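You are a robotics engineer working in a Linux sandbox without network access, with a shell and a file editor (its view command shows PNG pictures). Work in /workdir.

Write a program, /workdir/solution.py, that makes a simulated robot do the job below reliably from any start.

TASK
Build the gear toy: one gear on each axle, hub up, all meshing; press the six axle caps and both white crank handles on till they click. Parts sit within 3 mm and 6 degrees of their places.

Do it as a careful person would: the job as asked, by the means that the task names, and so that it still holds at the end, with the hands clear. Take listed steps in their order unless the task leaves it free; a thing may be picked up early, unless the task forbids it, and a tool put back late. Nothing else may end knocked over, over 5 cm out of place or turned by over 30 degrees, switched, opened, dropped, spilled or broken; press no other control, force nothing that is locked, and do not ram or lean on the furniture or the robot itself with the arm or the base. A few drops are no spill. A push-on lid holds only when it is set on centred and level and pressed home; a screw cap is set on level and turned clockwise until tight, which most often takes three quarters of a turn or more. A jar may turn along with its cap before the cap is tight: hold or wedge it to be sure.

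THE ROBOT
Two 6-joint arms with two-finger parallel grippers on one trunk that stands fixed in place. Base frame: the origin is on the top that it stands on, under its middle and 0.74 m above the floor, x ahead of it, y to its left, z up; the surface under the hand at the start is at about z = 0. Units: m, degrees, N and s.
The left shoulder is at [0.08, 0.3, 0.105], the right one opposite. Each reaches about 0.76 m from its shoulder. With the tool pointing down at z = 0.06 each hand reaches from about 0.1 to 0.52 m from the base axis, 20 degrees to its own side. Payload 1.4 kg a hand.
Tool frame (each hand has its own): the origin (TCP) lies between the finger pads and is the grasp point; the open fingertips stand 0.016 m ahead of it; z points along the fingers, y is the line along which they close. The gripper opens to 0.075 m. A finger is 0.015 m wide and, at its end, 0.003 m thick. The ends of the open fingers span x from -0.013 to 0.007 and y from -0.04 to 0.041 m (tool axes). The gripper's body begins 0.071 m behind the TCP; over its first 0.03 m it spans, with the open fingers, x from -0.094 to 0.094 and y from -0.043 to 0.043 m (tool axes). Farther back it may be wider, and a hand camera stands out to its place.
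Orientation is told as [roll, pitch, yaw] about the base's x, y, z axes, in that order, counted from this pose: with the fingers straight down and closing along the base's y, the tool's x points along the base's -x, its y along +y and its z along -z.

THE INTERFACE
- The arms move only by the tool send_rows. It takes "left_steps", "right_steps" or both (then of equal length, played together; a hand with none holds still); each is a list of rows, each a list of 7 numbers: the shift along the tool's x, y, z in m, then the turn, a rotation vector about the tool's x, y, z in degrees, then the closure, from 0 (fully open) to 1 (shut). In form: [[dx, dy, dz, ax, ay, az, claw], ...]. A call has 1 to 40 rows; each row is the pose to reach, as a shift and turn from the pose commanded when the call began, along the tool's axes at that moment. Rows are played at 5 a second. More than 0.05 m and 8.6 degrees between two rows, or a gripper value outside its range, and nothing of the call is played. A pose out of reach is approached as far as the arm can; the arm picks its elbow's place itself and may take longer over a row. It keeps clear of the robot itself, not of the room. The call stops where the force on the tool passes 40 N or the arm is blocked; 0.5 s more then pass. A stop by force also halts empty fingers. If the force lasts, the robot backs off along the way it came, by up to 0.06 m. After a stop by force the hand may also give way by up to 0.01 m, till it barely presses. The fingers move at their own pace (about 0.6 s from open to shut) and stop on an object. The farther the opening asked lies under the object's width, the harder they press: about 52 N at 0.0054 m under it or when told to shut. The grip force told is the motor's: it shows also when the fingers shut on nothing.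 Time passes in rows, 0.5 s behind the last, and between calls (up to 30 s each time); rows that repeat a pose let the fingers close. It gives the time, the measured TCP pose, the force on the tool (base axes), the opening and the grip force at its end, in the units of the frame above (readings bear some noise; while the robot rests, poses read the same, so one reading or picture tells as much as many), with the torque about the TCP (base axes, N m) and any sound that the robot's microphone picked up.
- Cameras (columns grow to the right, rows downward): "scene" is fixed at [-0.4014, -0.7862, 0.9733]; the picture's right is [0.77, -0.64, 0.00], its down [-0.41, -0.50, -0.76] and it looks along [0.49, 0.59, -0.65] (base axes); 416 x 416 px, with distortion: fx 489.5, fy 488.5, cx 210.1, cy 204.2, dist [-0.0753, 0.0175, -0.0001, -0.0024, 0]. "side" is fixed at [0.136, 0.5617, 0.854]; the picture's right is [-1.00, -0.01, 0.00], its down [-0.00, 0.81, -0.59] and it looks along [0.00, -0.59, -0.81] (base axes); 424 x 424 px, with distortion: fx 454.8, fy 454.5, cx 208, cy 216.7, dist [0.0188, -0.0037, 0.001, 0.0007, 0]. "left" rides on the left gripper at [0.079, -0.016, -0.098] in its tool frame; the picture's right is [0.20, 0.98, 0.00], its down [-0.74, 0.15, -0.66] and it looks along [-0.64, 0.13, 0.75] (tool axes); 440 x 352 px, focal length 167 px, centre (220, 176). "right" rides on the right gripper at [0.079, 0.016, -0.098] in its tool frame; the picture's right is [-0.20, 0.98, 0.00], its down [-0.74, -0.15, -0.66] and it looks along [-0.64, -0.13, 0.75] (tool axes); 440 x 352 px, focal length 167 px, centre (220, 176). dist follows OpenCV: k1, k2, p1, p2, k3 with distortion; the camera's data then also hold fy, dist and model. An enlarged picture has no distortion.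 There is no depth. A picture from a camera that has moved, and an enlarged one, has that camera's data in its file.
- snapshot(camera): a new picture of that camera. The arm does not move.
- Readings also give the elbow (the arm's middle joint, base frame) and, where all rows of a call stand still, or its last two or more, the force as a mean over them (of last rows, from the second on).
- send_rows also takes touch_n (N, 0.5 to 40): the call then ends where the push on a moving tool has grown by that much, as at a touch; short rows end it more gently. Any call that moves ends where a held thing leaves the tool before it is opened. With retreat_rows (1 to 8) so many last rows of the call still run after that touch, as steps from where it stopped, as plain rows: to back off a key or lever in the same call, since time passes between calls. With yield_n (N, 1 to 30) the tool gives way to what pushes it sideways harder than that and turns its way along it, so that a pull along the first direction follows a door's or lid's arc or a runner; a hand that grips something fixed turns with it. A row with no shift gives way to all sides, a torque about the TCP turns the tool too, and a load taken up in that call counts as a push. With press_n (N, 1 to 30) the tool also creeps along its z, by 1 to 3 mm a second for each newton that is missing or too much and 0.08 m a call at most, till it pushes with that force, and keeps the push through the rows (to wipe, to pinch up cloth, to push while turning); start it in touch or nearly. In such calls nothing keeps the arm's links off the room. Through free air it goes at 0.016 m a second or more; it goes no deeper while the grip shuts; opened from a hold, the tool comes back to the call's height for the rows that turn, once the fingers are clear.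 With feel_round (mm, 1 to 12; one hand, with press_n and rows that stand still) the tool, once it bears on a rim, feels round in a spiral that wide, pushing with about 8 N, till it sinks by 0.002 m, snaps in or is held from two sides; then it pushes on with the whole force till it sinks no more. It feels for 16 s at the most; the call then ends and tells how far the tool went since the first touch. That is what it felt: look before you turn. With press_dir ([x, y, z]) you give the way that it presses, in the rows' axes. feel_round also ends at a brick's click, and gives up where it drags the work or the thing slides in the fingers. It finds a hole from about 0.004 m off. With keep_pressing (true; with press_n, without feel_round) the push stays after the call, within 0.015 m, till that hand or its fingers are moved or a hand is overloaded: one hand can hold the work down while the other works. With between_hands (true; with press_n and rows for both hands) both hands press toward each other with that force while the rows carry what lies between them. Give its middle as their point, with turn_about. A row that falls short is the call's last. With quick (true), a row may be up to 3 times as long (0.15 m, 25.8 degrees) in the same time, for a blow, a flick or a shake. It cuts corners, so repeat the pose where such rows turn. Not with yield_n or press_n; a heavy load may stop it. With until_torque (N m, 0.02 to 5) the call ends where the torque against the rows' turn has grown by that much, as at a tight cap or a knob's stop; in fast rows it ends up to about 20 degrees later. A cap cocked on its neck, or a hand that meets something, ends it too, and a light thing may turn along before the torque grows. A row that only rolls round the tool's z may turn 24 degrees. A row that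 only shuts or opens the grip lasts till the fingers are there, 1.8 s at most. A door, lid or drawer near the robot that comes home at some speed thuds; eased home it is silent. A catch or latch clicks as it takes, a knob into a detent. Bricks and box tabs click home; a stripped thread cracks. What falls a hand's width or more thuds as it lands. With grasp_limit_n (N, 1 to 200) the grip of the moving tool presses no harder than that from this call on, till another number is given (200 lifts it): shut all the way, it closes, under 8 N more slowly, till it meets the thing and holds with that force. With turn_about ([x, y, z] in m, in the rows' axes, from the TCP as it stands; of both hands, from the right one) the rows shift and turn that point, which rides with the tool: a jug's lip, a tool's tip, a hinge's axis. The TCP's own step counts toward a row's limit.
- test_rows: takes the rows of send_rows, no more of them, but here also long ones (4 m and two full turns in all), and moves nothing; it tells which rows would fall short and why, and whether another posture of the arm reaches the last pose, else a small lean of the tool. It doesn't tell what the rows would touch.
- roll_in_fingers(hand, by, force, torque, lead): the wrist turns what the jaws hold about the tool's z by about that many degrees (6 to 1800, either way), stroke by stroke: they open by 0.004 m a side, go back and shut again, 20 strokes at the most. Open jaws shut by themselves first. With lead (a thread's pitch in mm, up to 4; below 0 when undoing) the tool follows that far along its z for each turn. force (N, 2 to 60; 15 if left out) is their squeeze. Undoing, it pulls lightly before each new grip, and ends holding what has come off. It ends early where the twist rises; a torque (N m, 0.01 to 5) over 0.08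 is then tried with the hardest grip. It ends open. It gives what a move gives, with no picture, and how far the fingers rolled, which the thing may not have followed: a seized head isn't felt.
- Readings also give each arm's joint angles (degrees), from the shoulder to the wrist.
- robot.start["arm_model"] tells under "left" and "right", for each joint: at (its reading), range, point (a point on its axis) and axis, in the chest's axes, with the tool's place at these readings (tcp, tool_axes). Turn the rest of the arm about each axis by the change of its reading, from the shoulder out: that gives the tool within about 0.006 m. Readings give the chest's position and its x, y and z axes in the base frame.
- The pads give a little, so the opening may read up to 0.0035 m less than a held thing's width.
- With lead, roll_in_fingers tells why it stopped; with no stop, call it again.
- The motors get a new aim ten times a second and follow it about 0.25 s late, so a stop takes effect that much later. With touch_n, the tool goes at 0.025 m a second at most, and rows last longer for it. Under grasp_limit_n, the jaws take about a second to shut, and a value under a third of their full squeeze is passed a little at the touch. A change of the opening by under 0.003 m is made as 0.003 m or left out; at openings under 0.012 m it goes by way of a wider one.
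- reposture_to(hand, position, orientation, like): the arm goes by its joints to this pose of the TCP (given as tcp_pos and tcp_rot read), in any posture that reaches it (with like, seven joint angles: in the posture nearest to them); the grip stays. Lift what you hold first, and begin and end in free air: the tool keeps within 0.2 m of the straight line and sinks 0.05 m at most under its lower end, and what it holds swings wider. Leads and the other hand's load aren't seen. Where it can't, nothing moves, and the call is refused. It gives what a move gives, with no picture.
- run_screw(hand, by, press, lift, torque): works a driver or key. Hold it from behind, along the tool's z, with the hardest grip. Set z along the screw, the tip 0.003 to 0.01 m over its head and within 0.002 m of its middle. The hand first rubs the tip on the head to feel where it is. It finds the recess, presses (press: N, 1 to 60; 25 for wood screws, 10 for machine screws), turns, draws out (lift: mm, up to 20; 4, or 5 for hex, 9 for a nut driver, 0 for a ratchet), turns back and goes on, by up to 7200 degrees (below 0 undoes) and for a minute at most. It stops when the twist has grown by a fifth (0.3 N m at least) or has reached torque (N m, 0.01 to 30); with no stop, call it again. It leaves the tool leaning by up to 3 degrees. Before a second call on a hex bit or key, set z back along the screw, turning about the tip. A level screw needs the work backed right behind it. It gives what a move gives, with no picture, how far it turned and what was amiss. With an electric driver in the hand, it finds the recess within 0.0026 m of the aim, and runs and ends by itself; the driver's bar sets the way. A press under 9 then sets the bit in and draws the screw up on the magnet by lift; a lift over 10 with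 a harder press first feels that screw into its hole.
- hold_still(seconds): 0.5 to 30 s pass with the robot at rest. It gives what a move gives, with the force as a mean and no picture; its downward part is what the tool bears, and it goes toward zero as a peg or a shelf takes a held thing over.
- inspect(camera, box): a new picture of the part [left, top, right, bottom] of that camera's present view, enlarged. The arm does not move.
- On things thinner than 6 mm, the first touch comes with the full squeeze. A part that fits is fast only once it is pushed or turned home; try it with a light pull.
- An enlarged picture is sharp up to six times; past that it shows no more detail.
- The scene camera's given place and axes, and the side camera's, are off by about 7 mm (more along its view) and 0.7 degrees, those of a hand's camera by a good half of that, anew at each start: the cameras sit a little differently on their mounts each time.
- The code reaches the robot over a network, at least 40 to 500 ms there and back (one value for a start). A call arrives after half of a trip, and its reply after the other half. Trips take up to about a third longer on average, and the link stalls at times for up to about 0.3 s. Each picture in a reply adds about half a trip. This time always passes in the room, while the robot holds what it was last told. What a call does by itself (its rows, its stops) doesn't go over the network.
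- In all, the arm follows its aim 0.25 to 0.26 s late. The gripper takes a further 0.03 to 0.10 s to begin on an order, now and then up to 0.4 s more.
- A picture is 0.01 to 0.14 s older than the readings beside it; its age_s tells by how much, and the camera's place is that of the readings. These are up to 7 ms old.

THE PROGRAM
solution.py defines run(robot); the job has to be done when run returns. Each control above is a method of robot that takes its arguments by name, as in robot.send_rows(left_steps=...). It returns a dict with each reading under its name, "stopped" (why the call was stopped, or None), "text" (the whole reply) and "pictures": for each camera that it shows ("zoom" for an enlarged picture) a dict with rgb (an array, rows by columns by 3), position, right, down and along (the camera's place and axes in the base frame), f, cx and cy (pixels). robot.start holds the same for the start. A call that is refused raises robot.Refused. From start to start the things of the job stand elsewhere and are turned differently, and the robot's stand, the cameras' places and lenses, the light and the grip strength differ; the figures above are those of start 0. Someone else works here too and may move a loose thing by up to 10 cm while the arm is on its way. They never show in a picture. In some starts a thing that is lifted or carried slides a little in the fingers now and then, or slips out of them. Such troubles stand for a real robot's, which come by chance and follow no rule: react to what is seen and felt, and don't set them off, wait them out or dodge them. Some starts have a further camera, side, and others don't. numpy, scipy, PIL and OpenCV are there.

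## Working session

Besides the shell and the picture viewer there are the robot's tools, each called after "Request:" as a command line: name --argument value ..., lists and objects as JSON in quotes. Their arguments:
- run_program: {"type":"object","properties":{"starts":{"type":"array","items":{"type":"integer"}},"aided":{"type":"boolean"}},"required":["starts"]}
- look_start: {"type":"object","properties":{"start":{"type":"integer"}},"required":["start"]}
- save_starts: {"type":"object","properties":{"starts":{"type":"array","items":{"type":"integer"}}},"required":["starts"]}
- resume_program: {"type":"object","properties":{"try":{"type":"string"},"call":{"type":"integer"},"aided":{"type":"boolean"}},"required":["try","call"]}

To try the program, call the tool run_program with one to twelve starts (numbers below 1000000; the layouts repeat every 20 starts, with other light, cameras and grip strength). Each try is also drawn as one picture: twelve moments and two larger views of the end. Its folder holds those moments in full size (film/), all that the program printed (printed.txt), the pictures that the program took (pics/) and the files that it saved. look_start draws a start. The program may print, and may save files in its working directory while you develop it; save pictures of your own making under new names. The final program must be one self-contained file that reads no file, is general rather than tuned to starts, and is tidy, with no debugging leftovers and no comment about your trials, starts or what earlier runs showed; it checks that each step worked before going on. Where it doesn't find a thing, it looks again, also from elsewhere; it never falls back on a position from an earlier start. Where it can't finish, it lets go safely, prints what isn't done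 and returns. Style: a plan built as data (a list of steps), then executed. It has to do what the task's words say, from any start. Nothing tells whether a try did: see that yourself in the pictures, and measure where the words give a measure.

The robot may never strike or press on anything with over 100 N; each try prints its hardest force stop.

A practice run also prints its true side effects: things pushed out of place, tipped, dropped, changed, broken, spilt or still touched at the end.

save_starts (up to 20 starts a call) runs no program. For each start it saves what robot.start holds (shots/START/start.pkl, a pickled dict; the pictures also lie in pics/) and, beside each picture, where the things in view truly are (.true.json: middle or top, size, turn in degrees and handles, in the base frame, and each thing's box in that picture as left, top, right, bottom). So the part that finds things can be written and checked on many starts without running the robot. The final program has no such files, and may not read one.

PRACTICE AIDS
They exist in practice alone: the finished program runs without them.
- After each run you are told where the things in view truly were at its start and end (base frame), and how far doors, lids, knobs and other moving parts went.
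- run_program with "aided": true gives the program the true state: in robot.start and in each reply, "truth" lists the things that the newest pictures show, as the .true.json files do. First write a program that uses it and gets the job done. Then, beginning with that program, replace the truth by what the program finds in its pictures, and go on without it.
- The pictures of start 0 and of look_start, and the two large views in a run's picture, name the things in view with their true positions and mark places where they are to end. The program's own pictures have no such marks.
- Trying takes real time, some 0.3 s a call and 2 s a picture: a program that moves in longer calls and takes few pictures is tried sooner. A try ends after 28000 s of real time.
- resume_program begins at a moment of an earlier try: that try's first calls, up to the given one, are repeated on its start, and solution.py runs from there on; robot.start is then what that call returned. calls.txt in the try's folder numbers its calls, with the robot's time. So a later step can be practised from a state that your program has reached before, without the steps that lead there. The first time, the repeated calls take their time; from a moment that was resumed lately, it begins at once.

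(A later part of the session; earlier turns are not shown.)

Request:
run_program --starts '[0,2,4,5,9,12,13,15,16,18]' --aided true

```text
start 0: the program ran to its end; ended at 1158 s after 938 calls; force stops 0; side effects: none; picture: runs/014_start0/film.png
truly, at the start (base frame, m): gear toy base middle [0.34, -0.04, 0.037], turned -90.0 degrees; toy gear middle [0.425, -0.328, 0.022], turned 0.0 degrees; toy gear middle [0.275, 0.17, 0.022], turned -40.0 degrees; toy gear middle [0.266, -0.251, 0.022], turned -24.0 degrees; toy gear middle [0.397, 0.285, 0.022], turned -106.0 degrees; toy gear middle [0.255, -0.361, 0.022], turned 138.0 degrees; toy gear middle [0.3, 0.27, 0.022], turned 160.0 degrees; axle cap middle [0.212, 0.226, 0.016], turned 139.0 degrees; axle cap middle [0.152, 0.049, 0.007], turned -131.0 degrees; axle cap middle [0.093, 0.009, 0.007], turned 107.0 degrees; axle cap middle [0.113, -0.109, 0.007], turned 41.0 degrees; axle cap middle [0.043, -0.152, 0.007], turned 62.0 degrees; axle cap middle [0.132, 0.013, 0.007], turned 53.0 degrees; crank handle middle [0.541, -0.192, 0.007], turned 155.0 degrees; crank handle middle [0.42, -0.252, 0.016], turned 103.0 degrees; folded red t-shirt middle [0.28, 0.485, 0.031], turned -89.0 degrees
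truly, at the end (base frame, m): gear toy base middle [0.34, -0.04, 0.037], turned -90.0 degrees; toy gear middle [0.351, 0.069, 0.044], turned 51.0 degrees; toy gear middle [0.327, 0.023, 0.044], turned -63.0 degrees; toy gear middle [0.344, -0.013, 0.044], turned 4.0 degrees; toy gear middle [0.323, -0.066, 0.044], turned 176.0 degrees; toy gear middle [0.346, -0.113, 0.044], turned -173.0 degrees; toy gear middle [0.324, -0.157, 0.044], turned 116.0 degrees; axle cap middle [0.322, -0.066, 0.065], turned 58.0 degrees; axle cap middle [0.327, 0.023, 0.065], turned 91.0 degrees; axle cap middle [0.344, -0.014, 0.065], turned -173.0 degrees; axle cap middle [0.324, -0.157, 0.065], turned -5.0 degrees; axle cap middle [0.345, -0.114, 0.065], turned -61.0 degrees; axle cap middle [0.352, 0.07, 0.065], turned -163.0 degrees; crank handle middle [0.301, -0.065, 0.065], turned -175.0 degrees; crank handle middle [0.365, 0.086, 0.065], turned -72.0 degrees; folded red t-shirt middle [0.28, 0.485, 0.031], turned -89.0 degrees
axle cap at axle 2: the right arm finds no free way
axle cap at axle 2: the right arm finds no free way
axle cap at axle 3: the axle cap is no longer where it was
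axle cap at axle 3: the left arm finds no free way
axle cap at axle 3: the left arm finds no free way
axle cap at axle 4: the left arm finds no free way
crank handle at axle 3: the right arm finds no free way
crank handle at axle 3: the right arm finds no free way
crank handle at axle 6: the crank handle is no longer where it was
result [1, 1, 1, 1, 1, 1, 1, 1, 1, 1, 1, 1, 1, 1] cpu 124

start 2: the program ran to its end; ended at 1150 s after 970 calls; force stops 0; side effects: none; picture: runs/014_start2/film.png
truly, at the start (base frame, m): gear toy base middle [0.34, -0.04, 0.037], turned -90.0 degrees; toy gear middle [0.489, -0.3, 0.02], turned -95.0 degrees; toy gear middle [0.3, 0.161, 0.022], turned -153.0 degrees; toy gear middle [0.275, -0.26, 0.022], turned 10.0 degrees; toy gear middle [0.401, 0.282, 0.022], turned 91.0 degrees; toy gear middle [0.231, -0.359, 0.022], turned 111.0 degrees; toy gear middle [0.284, 0.322, 0.022], turned -12.0 degrees; axle cap middle [0.189, 0.095, 0.016], turned 175.0 degrees; axle cap middle [0.221, 0.229, 0.016], turned -83.0 degrees; axle cap middle [0.185, -0.113, 0.016], turned 30.0 degrees; axle cap middle [0.203, -0.053, 0.016], turned -32.0 degrees; axle cap middle [0.24, -0.078, 0.016], turned -75.0 degrees; axle cap middle [0.157, -0.204, 0.012], turned 89.0 degrees; crank handle middle [0.547, 0.035, 0.007], turned -179.0 degrees; crank handle middle [0.435, 0.099, 0.016], turned -132.0 degrees; folded red t-shirt middle [0.28, 0.485, 0.031], turned -89.0 degrees
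truly, at the end (base frame, m): gear toy base middle [0.34, -0.04, 0.037], turned -90.0 degrees; toy gear middle [0.351, 0.07, 0.044], turned -78.0 degrees; toy gear middle [0.327, 0.023, 0.044], turned 171.0 degrees; toy gear middle [0.343, -0.014, 0.044], turned 31.0 degrees; toy gear middle [0.322, -0.067, 0.044], turned 85.0 degrees; toy gear middle [0.345, -0.114, 0.044], turned -173.0 degrees; toy gear middle [0.324, -0.157, 0.044], turned -89.0 degrees; axle cap middle [0.343, -0.014, 0.065], turned 147.0 degrees; axle cap middle [0.327, 0.023, 0.065], turned -52.0 degrees; axle cap middle [0.324, -0.158, 0.065], turned 3.0 degrees; axle cap middle [0.322, -0.067, 0.065], turned -53.0 degrees; axle cap middle [0.345, -0.114, 0.065], turned -94.0 degrees; axle cap middle [0.352, 0.069, 0.065], turned 136.0 degrees; crank handle middle [0.356, 0.049, 0.065], turned 35.0 degrees; crank handle middle [0.324, -0.046, 0.065], turned 115.0 degrees; folded red t-shirt middle [0.28, 0.485, 0.031], turned -89.0 degrees
orange gear at axle 2: the right arm finds no free way
axle cap at axle 5: the left arm finds no free way
axle cap at axle 5: the left arm finds no free way
axle cap at axle 6: the right arm finds no free way
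crank handle at axle 6: the crank handle is no longer where it was
crank handle at axle 6: the crank handle is no longer where it was
result [1, 1, 1, 1, 1, 1, 1, 1, 1, 1, 1, 1, 1, 1] cpu 139

start 4: the program ran to its end; ended at 1164 s after 1161 calls; force stops 0; side effects: none; picture: runs/014_start4/film.png
truly, at the start (base frame, m): gear toy base middle [0.439, -0.087, 0.036], turned -179.0 degrees; toy gear middle [0.417, -0.302, 0.022], turned 89.0 degrees; toy gear middle [0.316, 0.172, 0.022], turned -27.0 degrees; toy gear middle [0.325, -0.21, 0.022], turned 10.0 degrees; toy gear middle [0.428, 0.273, 0.022], turned 3.0 degrees; toy gear middle [0.264, -0.284, 0.022], turned 2.0 degrees; toy gear middle [0.422, 0.382, 0.022], turned 178.0 degrees; axle cap middle [0.219, 0.134, 0.016], turned 1.0 degrees; axle cap middle [0.227, 0.25, 0.016], turned 175.0 degrees; axle cap middle [0.168, -0.049, 0.007], turned -28.0 degrees; axle cap middle [0.231, 0.003, 0.016], turned 71.0 degrees; axle cap middle [0.245, -0.065, 0.016], turned -113.0 degrees; axle cap middle [0.293, 0.009, 0.016], turned -179.0 degrees; crank handle middle [0.548, 0.05, 0.007], turned 1.0 degrees; crank handle middle [0.379, -0.184, 0.016], turned -167.0 degrees; blue t-shirt middle [0.364, -0.533, 0.032], its own corners (two of the hem, then the upper outer ends) [[0.359, -0.454, 0.001], [0.369, -0.526, 0.001], [0.266, -0.583, 0.001], [0.441, -0.478, 0.001]], the middle of its top edge [0.342, -0.617, 0.005], 20% lying open
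truly, at the end (base frame, m): gear toy base middle [0.439, -0.087, 0.036], turned -179.0 degrees; toy gear middle [0.549, -0.098, 0.042], turned 113.0 degrees; toy gear middle [0.502, -0.074, 0.042], turned -88.0 degrees; toy gear middle [0.465, -0.09, 0.043], turned 19.0 degrees; toy gear middle [0.412, -0.07, 0.043], turned -37.0 degrees; toy gear middle [0.366, -0.093, 0.044], turned 33.0 degrees; toy gear middle [0.322, -0.073, 0.044], turned 128.0 degrees; axle cap middle [0.503, -0.073, 0.063], turned -41.0 degrees; axle cap middle [0.549, -0.097, 0.063], turned 127.0 degrees; axle cap middle [0.322, -0.073, 0.065], turned -48.0 degrees; axle cap middle [0.466, -0.09, 0.064], turned 50.0 degrees; axle cap middle [0.366, -0.093, 0.065], turned -133.0 degrees; axle cap middle [0.413, -0.07, 0.064], turned 160.0 degrees; crank handle middle [0.43, -0.083, 0.064], turned -132.0 degrees; crank handle middle [0.541, -0.078, 0.063], turned -111.0 degrees; folded red t-shirt middle [0.33, 0.535, 0.031], turned -89.0 degrees
red gear at axle 6: the red gear is no longer where it was
axle cap at axle 6: the left arm finds no free way
axle cap at axle 6: the left arm finds no free way
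axle cap at axle 6: the left arm finds no free way
crank handle at axle 3: the right arm was stopped
crank handle at axle 3: the crank handle is no longer where it was
crank handle at axle 6: the crank handle is no longer where it was
result [1, 1, 1, 1, 1, 1, 1, 1, 1, 1, 1, 1, 1, 1] cpu 134

start 5: the program ran to its end; ended at 1477 s after 1267 calls; force stops 0; side effects: none; picture: runs/014_start5/film.png
truly, at the start (base frame, m): gear toy base middle [0.34, -0.04, 0.037], turned -90.0 degrees; toy gear middle [0.416, -0.387, 0.022], turned 11.0 degrees; toy gear middle [0.482, -0.018, 0.02], turned -127.0 degrees; toy gear middle [0.404, -0.259, 0.022], turned 10.0 degrees; toy gear middle [0.483, 0.224, 0.02], turned 173.0 degrees; toy gear middle [0.241, -0.396, 0.022], turned 169.0 degrees; toy gear middle [0.354, 0.304, 0.022], turned 151.0 degrees; axle cap middle [0.184, 0.193, 0.016], turned -33.0 degrees; axle cap middle [0.111, 0.086, 0.007], turned 145.0 degrees; axle cap middle [0.134, -0.12, 0.007], turned -112.0 degrees; axle cap middle [0.241, -0.136, 0.016], turned -103.0 degrees; axle cap middle [0.195, -0.005, 0.016], turned 110.0 degrees; axle cap middle [0.2, -0.195, 0.016], turned -71.0 degrees; crank handle middle [0.491, 0.143, 0.011], turned -72.0 degrees; crank handle middle [0.465, -0.122, 0.016], turned -178.0 degrees; folded red t-shirt middle [0.28, 0.485, 0.031], turned -89.0 degrees
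truly, at the end (base frame, m): gear toy base middle [0.34, -0.04, 0.037], turned -90.0 degrees; toy gear middle [0.352, 0.069, 0.044], turned 87.0 degrees; toy gear middle [0.327, 0.023, 0.044], turned -148.0 degrees; toy gear middle [0.344, -0.014, 0.044], turned 34.0 degrees; toy gear middle [0.322, -0.067, 0.044], turned 126.0 degrees; toy gear middle [0.345, -0.114, 0.044], turned -134.0 degrees; toy gear middle [0.324, -0.158, 0.044], turned 90.0 degrees; axle cap middle [0.184, 0.193, 0.016], turned -33.0 degrees; axle cap middle [0.344, -0.014, 0.065], turned 96.0 degrees; axle cap middle [0.134, -0.12, 0.007], turned -112.0 degrees; axle cap middle [0.345, -0.114, 0.065], turned -126.0 degrees; axle cap middle [0.324, -0.158, 0.065], turned 70.0 degrees; axle cap middle [0.322, -0.067, 0.065], turned -112.0 degrees; crank handle middle [0.205, 0.007, 0.031], turned -37.0 degrees; crank handle middle [0.353, 0.091, 0.065], turned -174.0 degrees; folded red t-shirt middle [0.28, 0.485, 0.031], turned -89.0 degrees
axle cap at axle 1: the right arm finds no free way
axle cap at axle 3: the right arm finds no free way
axle cap at axle 3: the right arm finds no free way
axle cap at axle 4: the right arm finds no free way
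axle cap at axle 5: no grasp gets the axle cap to its place
axle cap at axle 5: no grasp gets the axle cap to its place
axle cap at axle 5: no grasp gets the axle cap to its place
axle cap at axle 5: no grasp gets the axle cap to its place
axle cap at axle 5: no grasp gets the axle cap to its place
axle cap at axle 5: no grasp gets the axle cap to its place
axle cap at axle 5: no grasp gets the axle cap to its place
axle cap at axle 5: no grasp gets the axle cap to its place
axle cap at axle 5: no grasp gets the axle cap to its place
axle cap at axle 5: no grasp gets the axle cap to its place
axle cap at axle 5: no grasp gets the axle cap to its place
axle cap at axle 5: no grasp gets the axle cap to its place
axle cap at axle 6: no grasp gets the axle cap to its place
axle cap at axle 6: no grasp gets the axle cap to its place
axle cap at axle 6: no grasp gets the axle cap to its place
axle cap at axle 6: no grasp gets the axle cap to its place
axle cap at axle 6: no grasp gets the axle cap to its place
axle cap at axle 6: no grasp gets the axle cap to its place
axle cap at axle 6: no grasp gets the axle cap to its place
axle cap at axle 6: no grasp gets the axle cap to its place
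axle cap at axle 6: no grasp gets the axle cap to its place
axle cap at axle 6: no grasp gets the axle cap to its place
axle cap at axle 6: no grasp gets the axle cap to its place
axle cap at axle 6: no grasp gets the axle cap to its place
crank handle at axle 3: the crank handle is no longer where it was
crank handle at axle 3: the crank handle is no longer where it was
crank handle at axle 3: the fingers do not get down around the crank handle
crank handle at axle 3: the crank handle is no longer where it was
crank handle at axle 3: the crank handle is no longer where it was
crank handle at axle 3: the crank handle is no longer where it was
crank handle at axle 3: the crank handle is no longer where it was
crank handle at axle 6: the crank handle is no longer where it was
result [1, 1, 1, 1, 1, 1, 1, 1, 1, 1, 0, 0, 0, 1] cpu 152

start 9: the program ran to its end; ended at 1437 s after 1013 calls; force stops 0; side effects: none; picture: runs/014_start9/film.png
truly, at the start (base frame, m): gear toy base middle [0.354, -0.01, 0.037], turned 92.0 degrees; toy gear middle [0.462, -0.334, 0.022], turned -176.0 degrees; toy gear middle [0.484, 0.137, 0.019], turned 32.0 degrees; toy gear middle [0.275, -0.26, 0.022], turned 10.0 degrees; toy gear middle [0.452, 0.224, 0.022], turned -93.0 degrees; toy gear middle [0.29, -0.358, 0.022], turned -67.0 degrees; toy gear middle [0.329, 0.27, 0.022], turned 108.0 degrees; axle cap middle [0.189, 0.218, 0.016], turned 98.0 degrees; axle cap middle [0.199, 0.142, 0.016], turned 60.0 degrees; axle cap middle [0.197, -0.113, 0.016], turned -91.0 degrees; axle cap middle [0.097, -0.054, 0.007], turned -169.0 degrees; axle cap middle [0.137, -0.05, 0.007], turned 135.0 degrees; axle cap middle [0.053, -0.105, 0.007], turned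 57.0 degrees; crank handle middle [0.484, -0.092, 0.007], turned 0.0 degrees; crank handle middle [0.469, -0.231, 0.015], turned -85.0 degrees; folded red t-shirt middle [0.28, 0.485, 0.031], turned -89.0 degrees
truly, at the end (base frame, m): gear toy base middle [0.354, -0.01, 0.037], turned 92.0 degrees; toy gear middle [0.346, -0.12, 0.044], turned -132.0 degrees; toy gear middle [0.37, -0.072, 0.044], turned -12.0 degrees; toy gear middle [0.351, -0.036, 0.044], turned 39.0 degrees; toy gear middle [0.371, 0.018, 0.044], turned -101.0 degrees; toy gear middle [0.346, 0.064, 0.044], turned 14.0 degrees; toy gear middle [0.365, 0.108, 0.044], turned 66.0 degrees; axle cap middle [0.346, 0.064, 0.065], turned 157.0 degrees; axle cap middle [0.199, 0.142, 0.016], turned 60.0 degrees; axle cap middle [0.365, 0.108, 0.065], turned -50.0 degrees; axle cap middle [0.351, -0.036, 0.065], turned -129.0 degrees; axle cap middle [0.369, -0.072, 0.065], turned 21.0 degrees; axle cap middle [0.371, 0.017, 0.065], turned 73.0 degrees; crank handle middle [0.484, -0.092, 0.007], turned 0.0 degrees; crank handle middle [0.366, -0.003, 0.065], turned -26.0 degrees; folded red t-shirt middle [0.28, 0.485, 0.031], turned -89.0 degrees
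purple gear at axle 1: the purple gear is no longer where it was
axle cap at axle 2: the left arm finds no free way
axle cap at axle 2: the left arm finds no free way
axle cap at axle 5: the right arm was stopped
axle cap at axle 5: the right arm finds no free way
axle cap at axle 6: no grasp gets the axle cap to its place
axle cap at axle 6: no grasp gets the axle cap to its place
axle cap at axle 6: no grasp gets the axle cap to its place
axle cap at axle 6: no grasp gets the axle cap to its place
axle cap at axle 6: no grasp gets the axle cap to its place
axle cap at axle 6: no grasp gets the axle cap to its place
axle cap at axle 6: no grasp gets the axle cap to its place
axle cap at axle 6: no grasp gets the axle cap to its place
axle cap at axle 6: no grasp gets the axle cap to its place
axle cap at axle 6: no grasp gets the axle cap to its place
axle cap at axle 6: no grasp gets the axle cap to its place
axle cap at axle 6: no grasp gets the axle cap to its place
crank handle at axle 3: the right arm finds no free way
crank handle at axle 3: the right arm finds no free way
crank handle at axle 3: the right arm finds no free way
crank handle at axle 6: the fingers do not get down around the crank handle
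crank handle at axle 6: the fingers do not get down around the crank handle
crank handle at axle 6: the fingers do not get down around the crank handle
crank handle at axle 6: the fingers do not get down around the crank handle
crank handle at axle 6: the fingers do not get down around the crank handle
crank handle at axle 6: the fingers do not get down around the crank handle
crank handle at axle 6: the fingers do not get down around the crank handle
crank handle at axle 6: the right arm was stopped
crank handle at axle 6: the right arm was stopped
crank handle at axle 6: the right arm was stopped
crank handle at axle 6: the fingers do not get down around the crank handle
crank handle at axle 6: the fingers do not get down around the crank handle
result [1, 1, 1, 1, 1, 1, 1, 1, 1, 1, 1, 0, 1, 0] cpu 195

start 12: the program ran to its end; ended at 2009 s after 1438 calls; force stops 0; side effects: none; picture: runs/014_start12/film.png
truly, at the start (base frame, m): gear toy base middle [0.34, -0.04, 0.037], turned -90.0 degrees; toy gear middle [0.487, -0.305, 0.02], turned -38.0 degrees; toy gear middle [0.29, 0.161, 0.022], turned 58.0 degrees; toy gear middle [0.302, -0.247, 0.022], turned 10.0 degrees; toy gear middle [0.39, 0.2, 0.022], turned 60.0 degrees; toy gear middle [0.274, -0.456, 0.013], turned 93.0 degrees; toy gear middle [0.328, 0.316, 0.022], turned 92.0 degrees; axle cap middle [0.231, 0.143, 0.016], turned 71.0 degrees; axle cap middle [0.173, 0.097, 0.016], turned -121.0 degrees; axle cap middle [0.18, -0.228, 0.016], turned -43.0 degrees; axle cap middle [0.133, -0.076, 0.007], turned 102.0 degrees; axle cap middle [0.135, -0.138, 0.007], turned -105.0 degrees; axle cap middle [0.124, -0.003, 0.009], turned -100.0 degrees; crank handle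 middle [0.489, -0.076, 0.011], turned 91.0 degrees; crank handle middle [0.462, -0.211, 0.016], turned 127.0 degrees; folded red t-shirt middle [0.28, 0.485, 0.031], turned -89.0 degrees
truly, at the end (base frame, m): gear toy base middle [0.34, -0.04, 0.037], turned -90.0 degrees; toy gear middle [0.352, 0.07, 0.044], turned 6.0 degrees; toy gear middle [0.344, -0.014, 0.044], turned 35.0 degrees; toy gear middle [0.322, -0.067, 0.044], turned -12.0 degrees; toy gear middle [0.346, -0.114, 0.044], turned 155.0 degrees; toy gear middle [0.324, -0.157, 0.044], turned -12.0 degrees; axle cap middle [0.23, 0.104, 0.016], turned 75.0 degrees; axle cap middle [0.324, -0.157, 0.065], turned -165.0 degrees; axle cap middle [0.345, -0.114, 0.065], turned 14.0 degrees; axle cap middle [0.322, -0.066, 0.065], turned 120.0 degrees; axle cap middle [0.344, -0.014, 0.065], turned 104.0 degrees; axle cap middle [0.124, -0.003, 0.009], turned -100.0 degrees; crank handle middle [0.202, 0.019, 0.031], turned 47.0 degrees; crank handle middle [0.343, -0.071, 0.065], turned 5.0 degrees; folded red t-shirt middle [0.28, 0.485, 0.031], turned -89.0 degrees; folded red t-shirt middle [0.29, 0.489, 0.01], turned -91.0 degrees
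ree way
axle cap at axle 2: the right arm finds no free way
axle cap at axle 3: the axle cap is no longer where it was
axle cap at axle 3: the axle cap is no longer where it was
axle cap at axle 3: the right arm finds no free way
axle cap at axle 4: the right arm finds no free way
axle cap at axle 5: no grasp gets the axle cap to its place
axle cap at axle 5: no grasp gets the axle cap to its place
axle cap at axle 5: no grasp gets the axle cap to its place
axle cap at axle 5: no grasp gets the axle cap to its place
axle cap at axle 5: no grasp gets the axle cap to its place
axle cap at axle 5: no grasp gets the axle cap to its place
axle cap at axle 5: no grasp gets the axle cap to its place
axle cap at axle 5: no grasp gets the axle cap to its place
axle cap at axle 5: no grasp gets the axle cap to its place
axle cap at axle 5: no grasp gets the axle cap to its place
axle cap at axle 5: no grasp gets the axle cap to its place
axle cap at axle 5: no grasp gets the axle cap to its place
axle cap at axle 6: no grasp gets the axle cap to its place
axle cap at axle 6: no grasp gets the axle cap to its place
axle cap at axle 6: no grasp gets the axle cap to its place
axle cap at axle 6: no grasp gets the axle cap to its place
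axle cap at axle 6: no grasp gets the axle cap to its place
axle cap at axle 6: no grasp gets the axle cap to its place
axle cap at axle 6: no grasp gets the axle cap to its place
axle cap at axle 6: no grasp gets the axle cap to its place
axle cap at axle 6: no grasp gets the axle cap to its place
axle cap at axle 6: no grasp gets the axle cap to its place
axle cap at axle 6: no grasp gets the axle cap to its place
axle cap at axle 6: no grasp gets the axle cap to its place
crank handle at axle 3: the right arm finds no free way
crank handle at axle 6: the crank handle is no longer where it was
crank handle at axle 6: the crank handle is no longer where it was
crank handle at axle 6: the right arm finds no free way
crank handle at axle 6: the crank handle is no longer where it was
crank handle at axle 6: the crank handle is no longer where it was
crank handle at axle 6: no grasp gets the crank handle to its place
crank handle at axle 6: no grasp gets the crank handle to its place
crank handle at axle 6: no grasp gets the crank handle to its place
crank handle at axle 6: no grasp gets the crank handle to its place
crank handle at axle 6: no grasp gets the crank handle to its place
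result [1, 1, 1, 1, 1, 1, 1, 1, 1, 1, 0, 0, 1, 0] cpu 274

start 13: the program ran to its end; ended at 1561 s after 1546 calls; force stops 1, the hardest at 41 N; side effects: none; picture: runs/014_start13/film.png
truly, at the start (base frame, m): gear toy base middle [0.4, -0.097, 0.037], turned -91.0 degrees; toy gear middle [0.527, -0.377, 0.022], turned -32.0 degrees; toy gear middle [0.338, 0.114, 0.022], turned -41.0 degrees; toy gear middle [0.519, -0.234, 0.022], turned 55.0 degrees; toy gear middle [0.533, 0.188, 0.022], turned 68.0 degrees; toy gear middle [0.356, -0.484, 0.02], turned 30.0 degrees; toy gear middle [0.424, 0.255, 0.022], turned -55.0 degrees; axle cap middle [0.204, 0.118, 0.007], turned 45.0 degrees; axle cap middle [0.266, 0.16, 0.016], turned -131.0 degrees; axle cap middle [0.248, -0.267, 0.016], turned 118.0 degrees; axle cap middle [0.285, -0.087, 0.016], turned 175.0 degrees; axle cap middle [0.233, -0.119, 0.016], turned -138.0 degrees; axle cap middle [0.132, -0.143, 0.007], turned -133.0 degrees; crank handle middle [0.487, -0.119, 0.016], turned 61.0 degrees; crank handle middle [0.418, -0.297, 0.016], turned -90.0 degrees; folded red t-shirt middle [0.33, 0.435, 0.031], turned -89.0 degrees
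truly, at the end (base frame, m): gear toy base middle [0.231, 0.083, 0.037], turned -67.0 degrees; toy gear middle [0.199, 0.189, 0.041], turned 69.0 degrees; toy gear middle [0.194, 0.137, 0.041], turned -33.0 degrees; toy gear middle [0.223, 0.109, 0.043], turned 109.0 degrees; toy gear middle [0.225, 0.052, 0.043], turned 69.0 degrees; toy gear middle [0.264, 0.017, 0.047], turned 93.0 degrees; toy gear middle [0.261, -0.031, 0.046], turned -90.0 degrees; axle cap middle [0.197, 0.189, 0.062], turned 68.0 degrees; axle cap middle [0.222, 0.109, 0.064], turned -124.0 degrees; axle cap middle [0.259, -0.031, 0.068], turned 139.0 degrees; axle cap middle [0.222, 0.052, 0.064], turned -164.0 degrees; axle cap middle [0.262, 0.017, 0.068], turned -147.0 degrees; axle cap middle [0.192, 0.137, 0.062], turned -80.0 degrees; crank handle middle [0.257, 0.099, 0.039], turned 150.0 degrees; crank handle middle [0.23, 0.072, 0.065], turned 128.0 degrees; folded red t-shirt middle [0.33, 0.435, 0.031], turned -89.0 degrees
axle cap at axle 3: the axle cap is no longer where it was
crank handle at axle 6: the crank handle lies otherwise than it seemed
crank handle at axle 6: the toy's base is not to be seen
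crank handle at axle 6: the right arm was stopped
crank handle at axle 6: the crank handle is no longer where it was
crank handle at axle 6: the fingers do not get down around the crank handle
crank handle at axle 6: the crank handle is no longer where it was
crank handle at axle 6: the crank handle is no longer where it was
crank handle at axle 6: the left arm was stopped
crank handle at axle 6: the crank handle is no longer where it was
result [1, 1, 1, 1, 1, 1, 1, 1, 1, 1, 1, 1, 1, 0] cpu 204

start 15: the program ran to its end; ended at 1837 s after 1070 calls; force stops 0; side effects: none; picture: runs/014_start15/film.png
truly, at the start (base frame, m): gear toy base middle [0.389, 0.069, 0.037], turned -91.0 degrees; toy gear middle [0.423, -0.259, 0.022], turned 25.0 degrees; toy gear middle [0.327, 0.279, 0.022], turned -41.0 degrees; toy gear middle [0.32, -0.15, 0.022], turned 9.0 degrees; toy gear middle [0.515, 0.376, 0.022], turned 166.0 degrees; toy gear middle [0.302, -0.292, 0.022], turned 15.0 degrees; toy gear middle [0.326, 0.415, 0.022], turned -128.0 degrees; axle cap middle [0.243, 0.271, 0.016], turned 86.0 degrees; axle cap middle [0.182, 0.221, 0.007], turned -1.0 degrees; axle cap middle [0.192, -0.047, 0.009], turned 81.0 degrees; axle cap middle [0.183, -0.015, 0.007], turned -43.0 degrees; axle cap middle [0.255, -0.013, 0.016], turned -26.0 degrees; axle cap middle [0.28, 0.029, 0.016], turned -76.0 degrees; crank handle middle [0.397, 0.275, 0.016], turned -30.0 degrees; crank handle middle [0.533, -0.039, 0.007], turned 1.0 degrees; blue t-shirt middle [0.364, -0.483, 0.032], its own corners (two of the hem, then the upper outer ends) [[0.359, -0.404, 0.001], [0.369, -0.476, 0.001], [0.266, -0.533, 0.001], [0.441, -0.428, 0.001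]], the middle of its top edge [0.342, -0.567, 0.005], 20% lying open
truly, at the end (base frame, m): gear toy base middle [0.389, 0.069, 0.037], turned -91.0 degrees; toy gear middle [0.402, 0.178, 0.044], turned 68.0 degrees; toy gear middle [0.377, 0.132, 0.044], turned -67.0 degrees; toy gear middle [0.371, 0.042, 0.044], turned 125.0 degrees; toy gear middle [0.393, -0.005, 0.044], turned 45.0 degrees; toy gear middle [0.371, -0.048, 0.044], turned 166.0 degrees; axle cap middle [0.371, 0.043, 0.065], turned 17.0 degrees; axle cap middle [0.402, 0.178, 0.065], turned 165.0 degrees; axle cap middle [0.393, 0.095, 0.065], turned -137.0 degrees; axle cap middle [0.377, 0.132, 0.065], turned 172.0 degrees; axle cap middle [0.393, -0.005, 0.065], turned -8.0 degrees; axle cap middle [0.371, -0.048, 0.065], turned -96.0 degrees; crank handle middle [0.359, 0.06, 0.065], turned 35.0 degrees; crank handle middle [0.257, -0.107, 0.031], turned -146.0 degrees; blue t-shirt middle [0.364, -0.483, 0.032], its own corners (two of the hem, then the upper outer ends) [[0.359, -0.404, 0.001], [0.369, -0.476, 0.001], [0.266, -0.533, 0.001], [0.441, -0.428, 0.001]], the middle of its top edge [0.342, -0.567, 0.005], 20% lying open; folded red t-shirt middle [0.33, 0.585, 0.031], turned -89.0 degrees
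axle cap at axle 3: the left arm finds no free way
axle cap at axle 3: the left arm finds no free way
axle cap at axle 3: the left arm finds no free way
axle cap at axle 4: the axle cap is no longer where it was
axle cap at axle 4: the axle cap is no longer where it was
axle cap at axle 4: the axle cap is no longer where it was
axle cap at axle 4: the left arm finds no free way
crank handle at axle 3: the left arm finds no free way
crank handle at axle 6: the fingers do not get down around the crank handle
crank handle at axle 6: the crank handle is no longer where it was
crank handle at axle 6: no grasp gets the crank handle to its place
crank handle at axle 6: no grasp gets the crank handle to its place
crank handle at axle 6: no grasp gets the crank handle to its place
crank handle at axle 6: no grasp gets the crank handle to its place
crank handle at axle 6: no grasp gets the crank handle to its place
crank handle at axle 6: no grasp gets the crank handle to its place
crank handle at axle 6: no grasp gets the crank handle to its place
crank handle at axle 6: no grasp gets the crank handle to its place
crank handle at axle 6: no grasp gets the crank handle to its place
result [1, 1, 1, 1, 1, 1, 1, 1, 1, 1, 1, 1, 1, 0] cpu 179

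start 16: the program ran to its end; ended at 1238 s after 1018 calls; force stops 0; side effects: none; picture: runs/014_start16/film.png
truly, at the start (base frame, m): gear toy base middle [0.39, 0.06, 0.037], turned -90.0 degrees; toy gear middle [0.412, -0.323, 0.022], turned -104.0 degrees; toy gear middle [0.354, 0.273, 0.022], turned 105.0 degrees; toy gear middle [0.325, -0.16, 0.022], turned 10.0 degrees; toy gear middle [0.489, 0.29, 0.022], turned -81.0 degrees; toy gear middle [0.325, -0.243, 0.022], turned -13.0 degrees; toy gear middle [0.415, 0.4, 0.022], turned -58.0 degrees; axle cap middle [0.217, 0.182, 0.016], turned -107.0 degrees; axle cap middle [0.265, 0.305, 0.016], turned -115.0 degrees; axle cap middle [0.178, 0.099, 0.009], turned 73.0 degrees; axle cap middle [0.237, -0.088, 0.016], turned -172.0 degrees; axle cap middle [0.183, -0.026, 0.007], turned -164.0 degrees; axle cap middle [0.233, 0.046, 0.016], turned -143.0 degrees; crank handle middle [0.576, 0.074, 0.007], turned -25.0 degrees; crank handle middle [0.511, 0.193, 0.016], turned -12.0 degrees; blue t-shirt middle [0.364, -0.483, 0.032], its own corners (two of the hem, then the upper outer ends) [[0.359, -0.404, 0.001], [0.369, -0.476, 0.001], [0.266, -0.533, 0.001], [0.441, -0.428, 0.001]], the middle of its top edge [0.342, -0.567, 0.005], 20% lying open
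truly, at the end (base frame, m): gear toy base middle [0.39, 0.06, 0.037], turned -90.0 degrees; toy gear middle [0.402, 0.17, 0.044], turned 7.0 degrees; toy gear middle [0.377, 0.123, 0.044], turned 74.0 degrees; toy gear middle [0.393, 0.086, 0.044], turned 35.0 degrees; toy gear middle [0.372, 0.034, 0.044], turned -101.0 degrees; toy gear middle [0.395, -0.013, 0.044], turned 10.0 degrees; toy gear middle [0.374, -0.057, 0.044], turned -116.0 degrees; axle cap middle [0.372, 0.034, 0.065], turned -120.0 degrees; axle cap middle [0.377, 0.123, 0.065], turned -143.0 degrees; axle cap middle [0.18, 0.103, 0.009], turned 66.0 degrees; axle cap middle [0.374, -0.057, 0.065], turned -180.0 degrees; axle cap middle [0.393, 0.086, 0.065], turned -134.0 degrees; axle cap middle [0.395, -0.014, 0.065], turned -124.0 degrees; crank handle middle [0.576, 0.074, 0.007], turned -25.0 degrees; crank handle middle [0.368, 0.013, 0.065], turned -36.0 degrees; blue t-shirt middle [0.364, -0.483, 0.032], its own corners (two of the hem, then the upper outer ends) [[0.359, -0.404, 0.001], [0.369, -0.476, 0.001], [0.266, -0.533, 0.001], [0.441, -0.428, 0.001]], the middle of its top edge [0.342, -0.567, 0.005], 20% lying open
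axle cap at axle 5: the axle cap is no longer where it was
axle cap at axle 5: the axle cap is no longer where it was
axle cap at axle 6: no grasp gets the axle cap to its place
axle cap at axle 6: no grasp gets the axle cap to its place
axle cap at axle 6: no grasp gets the axle cap to its place
axle cap at axle 6: no grasp gets the axle cap to its place
axle cap at axle 6: no grasp gets the axle cap to its place
axle cap at axle 6: no grasp gets the axle cap to its place
axle cap at axle 6: no grasp gets the axle cap to its place
axle cap at axle 6: no grasp gets the axle cap to its place
axle cap at axle 6: no grasp gets the axle cap to its place
axle cap at axle 6: no grasp gets the axle cap to its place
axle cap at axle 6: no grasp gets the axle cap to its place
axle cap at axle 6: no grasp gets the axle cap to its place
crank handle at axle 3: the left arm was stopped
crank handle at axle 3: the left arm was stopped
crank handle at axle 3: the crank handle is no longer where it was
crank handle at axle 3: the crank handle is no longer where it was
crank handle at axle 3: the crank handle is no longer where it was
crank handle at axle 6: no grasp gets the crank handle to its place
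crank handle at axle 6: no grasp gets the crank handle to its place
crank handle at axle 6: no grasp gets the crank handle to its place
crank handle at axle 6: no grasp gets the crank handle to its place
crank handle at axle 6: no grasp gets the crank handle to its place
crank handle at axle 6: no grasp gets the crank handle to its place
crank handle at axle 6: no grasp gets the crank handle to its place
crank handle at axle 6: no grasp gets the crank handle to its place
crank handle at axle 6: no grasp gets the crank handle to its place
crank handle at axle 6: no grasp gets the crank handle to its place
crank handle at axle 6: no grasp gets the crank handle to its place
crank handle at axle 6: no grasp gets the crank handle to its place
result [1, 1, 1, 1, 1, 1, 1, 1, 1, 1, 1, 0, 1, 0] cpu 122

start 18: the program ran to its end; ended at 2104 s after 1461 calls; force stops 0; side effects: none; picture: runs/014_start18/film.png
truly, at the start (base frame, m): gear toy base middle [0.51, 0.078, 0.036], turned 169.0 degrees; toy gear middle [0.52, -0.275, 0.022], turned 81.0 degrees; toy gear middle [0.325, 0.22, 0.022], turned -40.0 degrees; toy gear middle [0.475, -0.13, 0.022], turned 97.0 degrees; toy gear middle [0.508, 0.323, 0.022], turned -130.0 degrees; toy gear middle [0.337, -0.35, 0.022], turned -21.0 degrees; toy gear middle [0.32, 0.341, 0.022], turned -141.0 degrees; axle cap middle [0.229, 0.229, 0.016], turned 120.0 degrees; axle cap middle [0.234, 0.071, 0.016], turned 31.0 degrees; axle cap middle [0.221, -0.123, 0.016], turned -7.0 degrees; axle cap middle [0.144, -0.012, 0.007], turned 50.0 degrees; axle cap middle [0.286, -0.105, 0.016], turned -104.0 degrees; axle cap middle [0.264, 0.021, 0.016], turned 124.0 degrees; crank handle middle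 [0.502, -0.051, 0.016], turned -172.0 degrees; crank handle middle [0.533, -0.093, 0.013], turned 32.0 degrees; blue t-shirt middle [0.364, -0.533, 0.032], its own corners (two of the hem, then the upper outer ends) [[0.359, -0.454, 0.001], [0.369, -0.526, 0.001], [0.266, -0.583, 0.001], [0.441, -0.478, 0.001]], the middle of its top edge [0.342, -0.617, 0.005], 20% lying open
truly, at the end (base frame, m): gear toy base middle [0.51, 0.078, 0.036], turned 169.0 degrees; toy gear middle [0.616, 0.046, 0.041], turned 45.0 degrees; toy gear middle [0.574, 0.079, 0.041], turned -60.0 degrees; toy gear middle [0.535, 0.07, 0.042], turned 106.0 degrees; toy gear middle [0.488, 0.1, 0.043], turned -173.0 degrees; toy gear middle [0.437, 0.086, 0.043], turned 17.0 degrees; toy gear middle [0.398, 0.115, 0.044], turned -139.0 degrees; axle cap middle [0.661, 0.058, 0.035], turned 100.0 degrees; axle cap middle [0.398, 0.115, 0.065], turned 39.0 degrees; axle cap middle [0.575, 0.08, 0.062], turned 23.0 degrees; axle cap middle [0.536, 0.07, 0.063], turned 99.0 degrees; axle cap middle [0.488, 0.101, 0.064], turned -63.0 degrees; axle cap middle [0.437, 0.086, 0.065], turned 140.0 degrees; crank handle middle [0.217, 0.108, 0.016], turned -127.0 degrees; crank handle middle [0.632, 0.062, 0.063], turned -139.0 degrees; folded red t-shirt middle [0.33, 0.535, 0.031], turned -89.0 degrees
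purple gear at axle 1: the purple gear is no longer where it was
purple gear at axle 1: the left arm was stopped
axle cap at axle 1: the axle cap is no longer where it was
axle cap at axle 4: the axle cap is no longer where it was
axle cap at axle 6: the left arm was stopped
axle cap at axle 6: the left arm finds no free way
axle cap at axle 6: the axle cap does not sit on its seat
axle cap at axle 6: no grasp gets the axle cap to its place
axle cap at axle 6: no grasp gets the axle cap to its place
axle cap at axle 6: no grasp gets the axle cap to its place
axle cap at axle 6: no grasp gets the axle cap to its place
axle cap at axle 6: no grasp gets the axle cap to its place
axle cap at axle 6: no grasp gets the axle cap to its place
axle cap at axle 6: no grasp gets the axle cap to its place
axle cap at axle 6: no grasp gets the axle cap to its place
axle cap at axle 6: no grasp gets the axle cap to its place
crank handle at axle 3: the crank handle is no longer where it was
crank handle at axle 3: the right arm finds no free way
crank handle at axle 3: the crank handle is no longer where it was
crank handle at axle 3: the crank handle is no longer where it was
crank handle at axle 3: the crank handle is no longer where it was
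crank handle at axle 3: the crank handle is no longer where it was
crank handle at axle 3: the crank handle is no longer where it was
crank handle at axle 3: the crank handle is no longer where it was
crank handle at axle 6: it is pressed down, but no click was heard
result [1, 1, 1, 1, 1, 1, 1, 1, 1, 1, 1, 0, 0, 1] cpu 168
```

```bash
cd /workdir/runs; cat 014_start*/notes.txt | grep "  test" | sed 's/^ *[0-9]* *[0-9]* *//; s/[0-9.]\+/N/g' | cut -c1-230 | sort | uniq -c | sort -rn | head -8; echo; grep -h STOP 014_start*/notes.txt | cut -c1-330; grep -n -B7 "no free way" 014_start2/notes.txt | grep -v "  test" | cut -c1-200 | head -40
```

```text
     18 test left hand would fall short: row N (row N: the arm would meet the robot's body; short by N m and N degrees; no clear posture reaches the last pose from here; it does with the tool turned by [-N, -N, -N] degrees about the base 
      4 test right hand would fall short: row N, N, N, N, N, N, N, N, N, N, N, N, N, N, N, N, N, N, N, N, N, N, N, N, N, N, N (row N: joint N at its end (N is at the shoulder); short by N m and N degrees; no clear posture reaches the last
      4 test right hand would fall short: row N, N, N, N, N, N, N, N, N, N, N, N, N, N, N, N, N, N, N (row N: joint N at its end (N is at the shoulder); short by N m and N degrees; no clear posture reaches the last pose from here; it does
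      4 test right hand would fall short: row N, N, N, N, N, N, N, N, N, N (row N: joint N at its end (N is at the shoulder); short by N m and N degrees; no clear posture reaches the last pose from here; it does with the tool turned by [N
      3 test right hand would fall short: row N, N, N, N, N, N, N, N, N, N, N, N, N, N, N, N, N, N, N, N, N, N, N, N, N, N (row N: joint N at its end (N is at the shoulder); short by N m and N degrees; no clear posture reaches the last po
      3 test right hand would fall short: row N, N, N, N, N, N, N, N, N, N, N, N, N, N, N, N, N, N, N, N, N, N, N, N (row N: joint N at its end (N is at the shoulder); short by N m and N degrees; no clear posture reaches the last pose fro
      3 test right hand would fall short: row N, N, N, N, N, N, N, N, N, N, N, N, N, N, N, N, N, N (row N: joint N at its end (N is at the shoulder); short by N m and N degrees; no clear posture reaches the last pose from here; it does wi
      3 test right hand would fall short: row N, N, N, N, N, N, N, N, N, N, N, N, N, N, N, N (row N: joint N at its end (N is at the shoulder); short by N m and N degrees; no clear posture reaches the last pose from here; it does with the

1140  1185 STOP stopped in row 6 (right hand): the force on the tool passed its limit at 41 N (the readings are from after the stop); the commanded pose is now the measured one  0.0001, 0.0], [-0.0001, 1.0, 0.0], [0.0, 0.0, 1.0]]
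1531  1528 STOP stopped in row 12 (left hand): the held thing left the tool; the commanded pose is now the measured one  -150.0]
 779   946 STOP None es: [-15.0, -3.6, 0.0, 99.8, 73.1, 90.7, 2.2]
 780   947 STOP None es: [-15.0, -3.6, 0.0, 99.8, 73.1, 90.7, 2.2]
 257   280 STOP stopped in row 7 (left hand): the held thing left the tool; the commanded pose is now the measured one n about the tool's z of: [110.0, -140.0]
 735  1055 STOP None : [-16.5, -4.1, 0.0, 99.9, 72.4, 88.5, 2.4]
 771  1119 STOP stopped in row 3 (left hand): the arm was blocked; the commanded pose is now the measured one  the tool's z of: [140.0, -100.0]
1430  2049 STOP stopped in row 4 (left hand): the arm was blocked; the commanded pose is now the measured one  the tool's z of: [100.0, -130.0]
1453  2088 STOP stopped in row 4 (left hand): the arm was blocked (hand on something outside); the commanded pose is now the measured one 30.0]
 814   851 STOP stopped in row 37 (right hand): the held thing left the tool; the commanded pose is now the measured one he tool's z of: [120.0, -120.0]
 619   658 STOP None  2 (row 2: the arm would meet the robot's body; short by 0.004 m and 1.0 degrees)
 953  1308 STOP None row 12: joint 4 at its end (1 is at the shoulder); short by 0.004 m and 0.0 degrees)
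 955  1310 STOP None (row 2: joint 4 at its end (1 is at the shoulder); short by 0.005 m and 0.0 degrees)
 957  1312 STOP None (row 2: joint 4 at its end (1 is at the shoulder); short by 0.004 m and 0.0 degrees)
116- 255   197  line up [-0.2   0.26 -0.94] [ 0.26  0.1  -0.  ]
117- 256   201  slide 22.80 24.68 [ 0.77 -0.32  1.88] [ 1.1 -3.9  2.1]
118- 257   204  slide -6.00 -0.80 [ 0.65 -0.65  5.2 ] [ 1.3 -3.5  4.3]
119- 262   209   base 0.82 285.38 [-0.38 -0.44 -0.02 -0.01 -0.01 -0.1 ]
120- 262   209   mounted purple gear 0.68 294.08 [ 0.67 -0.48 -0.64  0.2   0.38  0.25]
121- 262   209 MOUNTED purple gear at axle 1 True 0
122- 262   209 route orange gear at axle 2 [ inf 0.65] direct [ inf 0.65] from [ 219.59 -363.61   22.54] [ 0.01 -0.    1.  ]
123: 265   217 TROUBLE the right arm finds no free way
--
430- 554   602  on tip -0.24
431- 555   603 TEXT send_rows ['heard: snap'] ['heard']
432- 555   603  press 8 [-0.04 -0.58 -3.34] [2.4 1.  8.1] 1
433- 560   608   base 0.78 422.26 [ 0.67 -0.98  0.09  0.05 -0.11 -0.03]
434- 560   608   mounted axle cap 0.76 115.02 [-0.02 -0.05  0.05 -0.06 -0.15 -1.86]
435- 560   608 MOUNTED axle cap at axle 4 True 1
436- 560   608 route axle cap at axle 5 [ 0.19 15.65] direct [ 0.19 15.65] from [211.05 229.02  18.01] [ 0.01 -0.01  1.  ]
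437: 563   614 TROUBLE the left arm finds no free way
438- 564   616 route axle cap at axle 5 [ 0.2  15.65] direct [ 0.2  15.65] from [211.05 229.02  18.01] [ 0.01 -0.01  1.  ]
439: 565   617 TROUBLE the left arm finds no free way
--
467- 592   654  press 8 [-1.07 -0.47 -2.32] [ 0.7 -0.5  9.8] 0
468- 593   655 TEXT send_rows ['heard: snap'] ['heard']
469- 593   655  press 10 [-0.91 -0.85 -3.6 ] [-1.3  0.5 10.6] 1
470- 598   660   base 0.68 369.28 [-1.45 -0.94  0.36 -0.03 -0.12 -0.12]
471- 598   660   mounted axle cap 0.63 96.34 [-0.1  -0.01  0.16 -0.32 -0.19  3.89]
472- 598   660 MOUNTED axle cap at axle 5 True 1
473- 598   660 route axle cap at axle 6 [6.34 5.52] direct [6.34 5.52] from [ 146.13 -206.03   14.04] [-0.63  0.01  0.77]
474: 601   666 TROUBLE the right arm finds no free way
```

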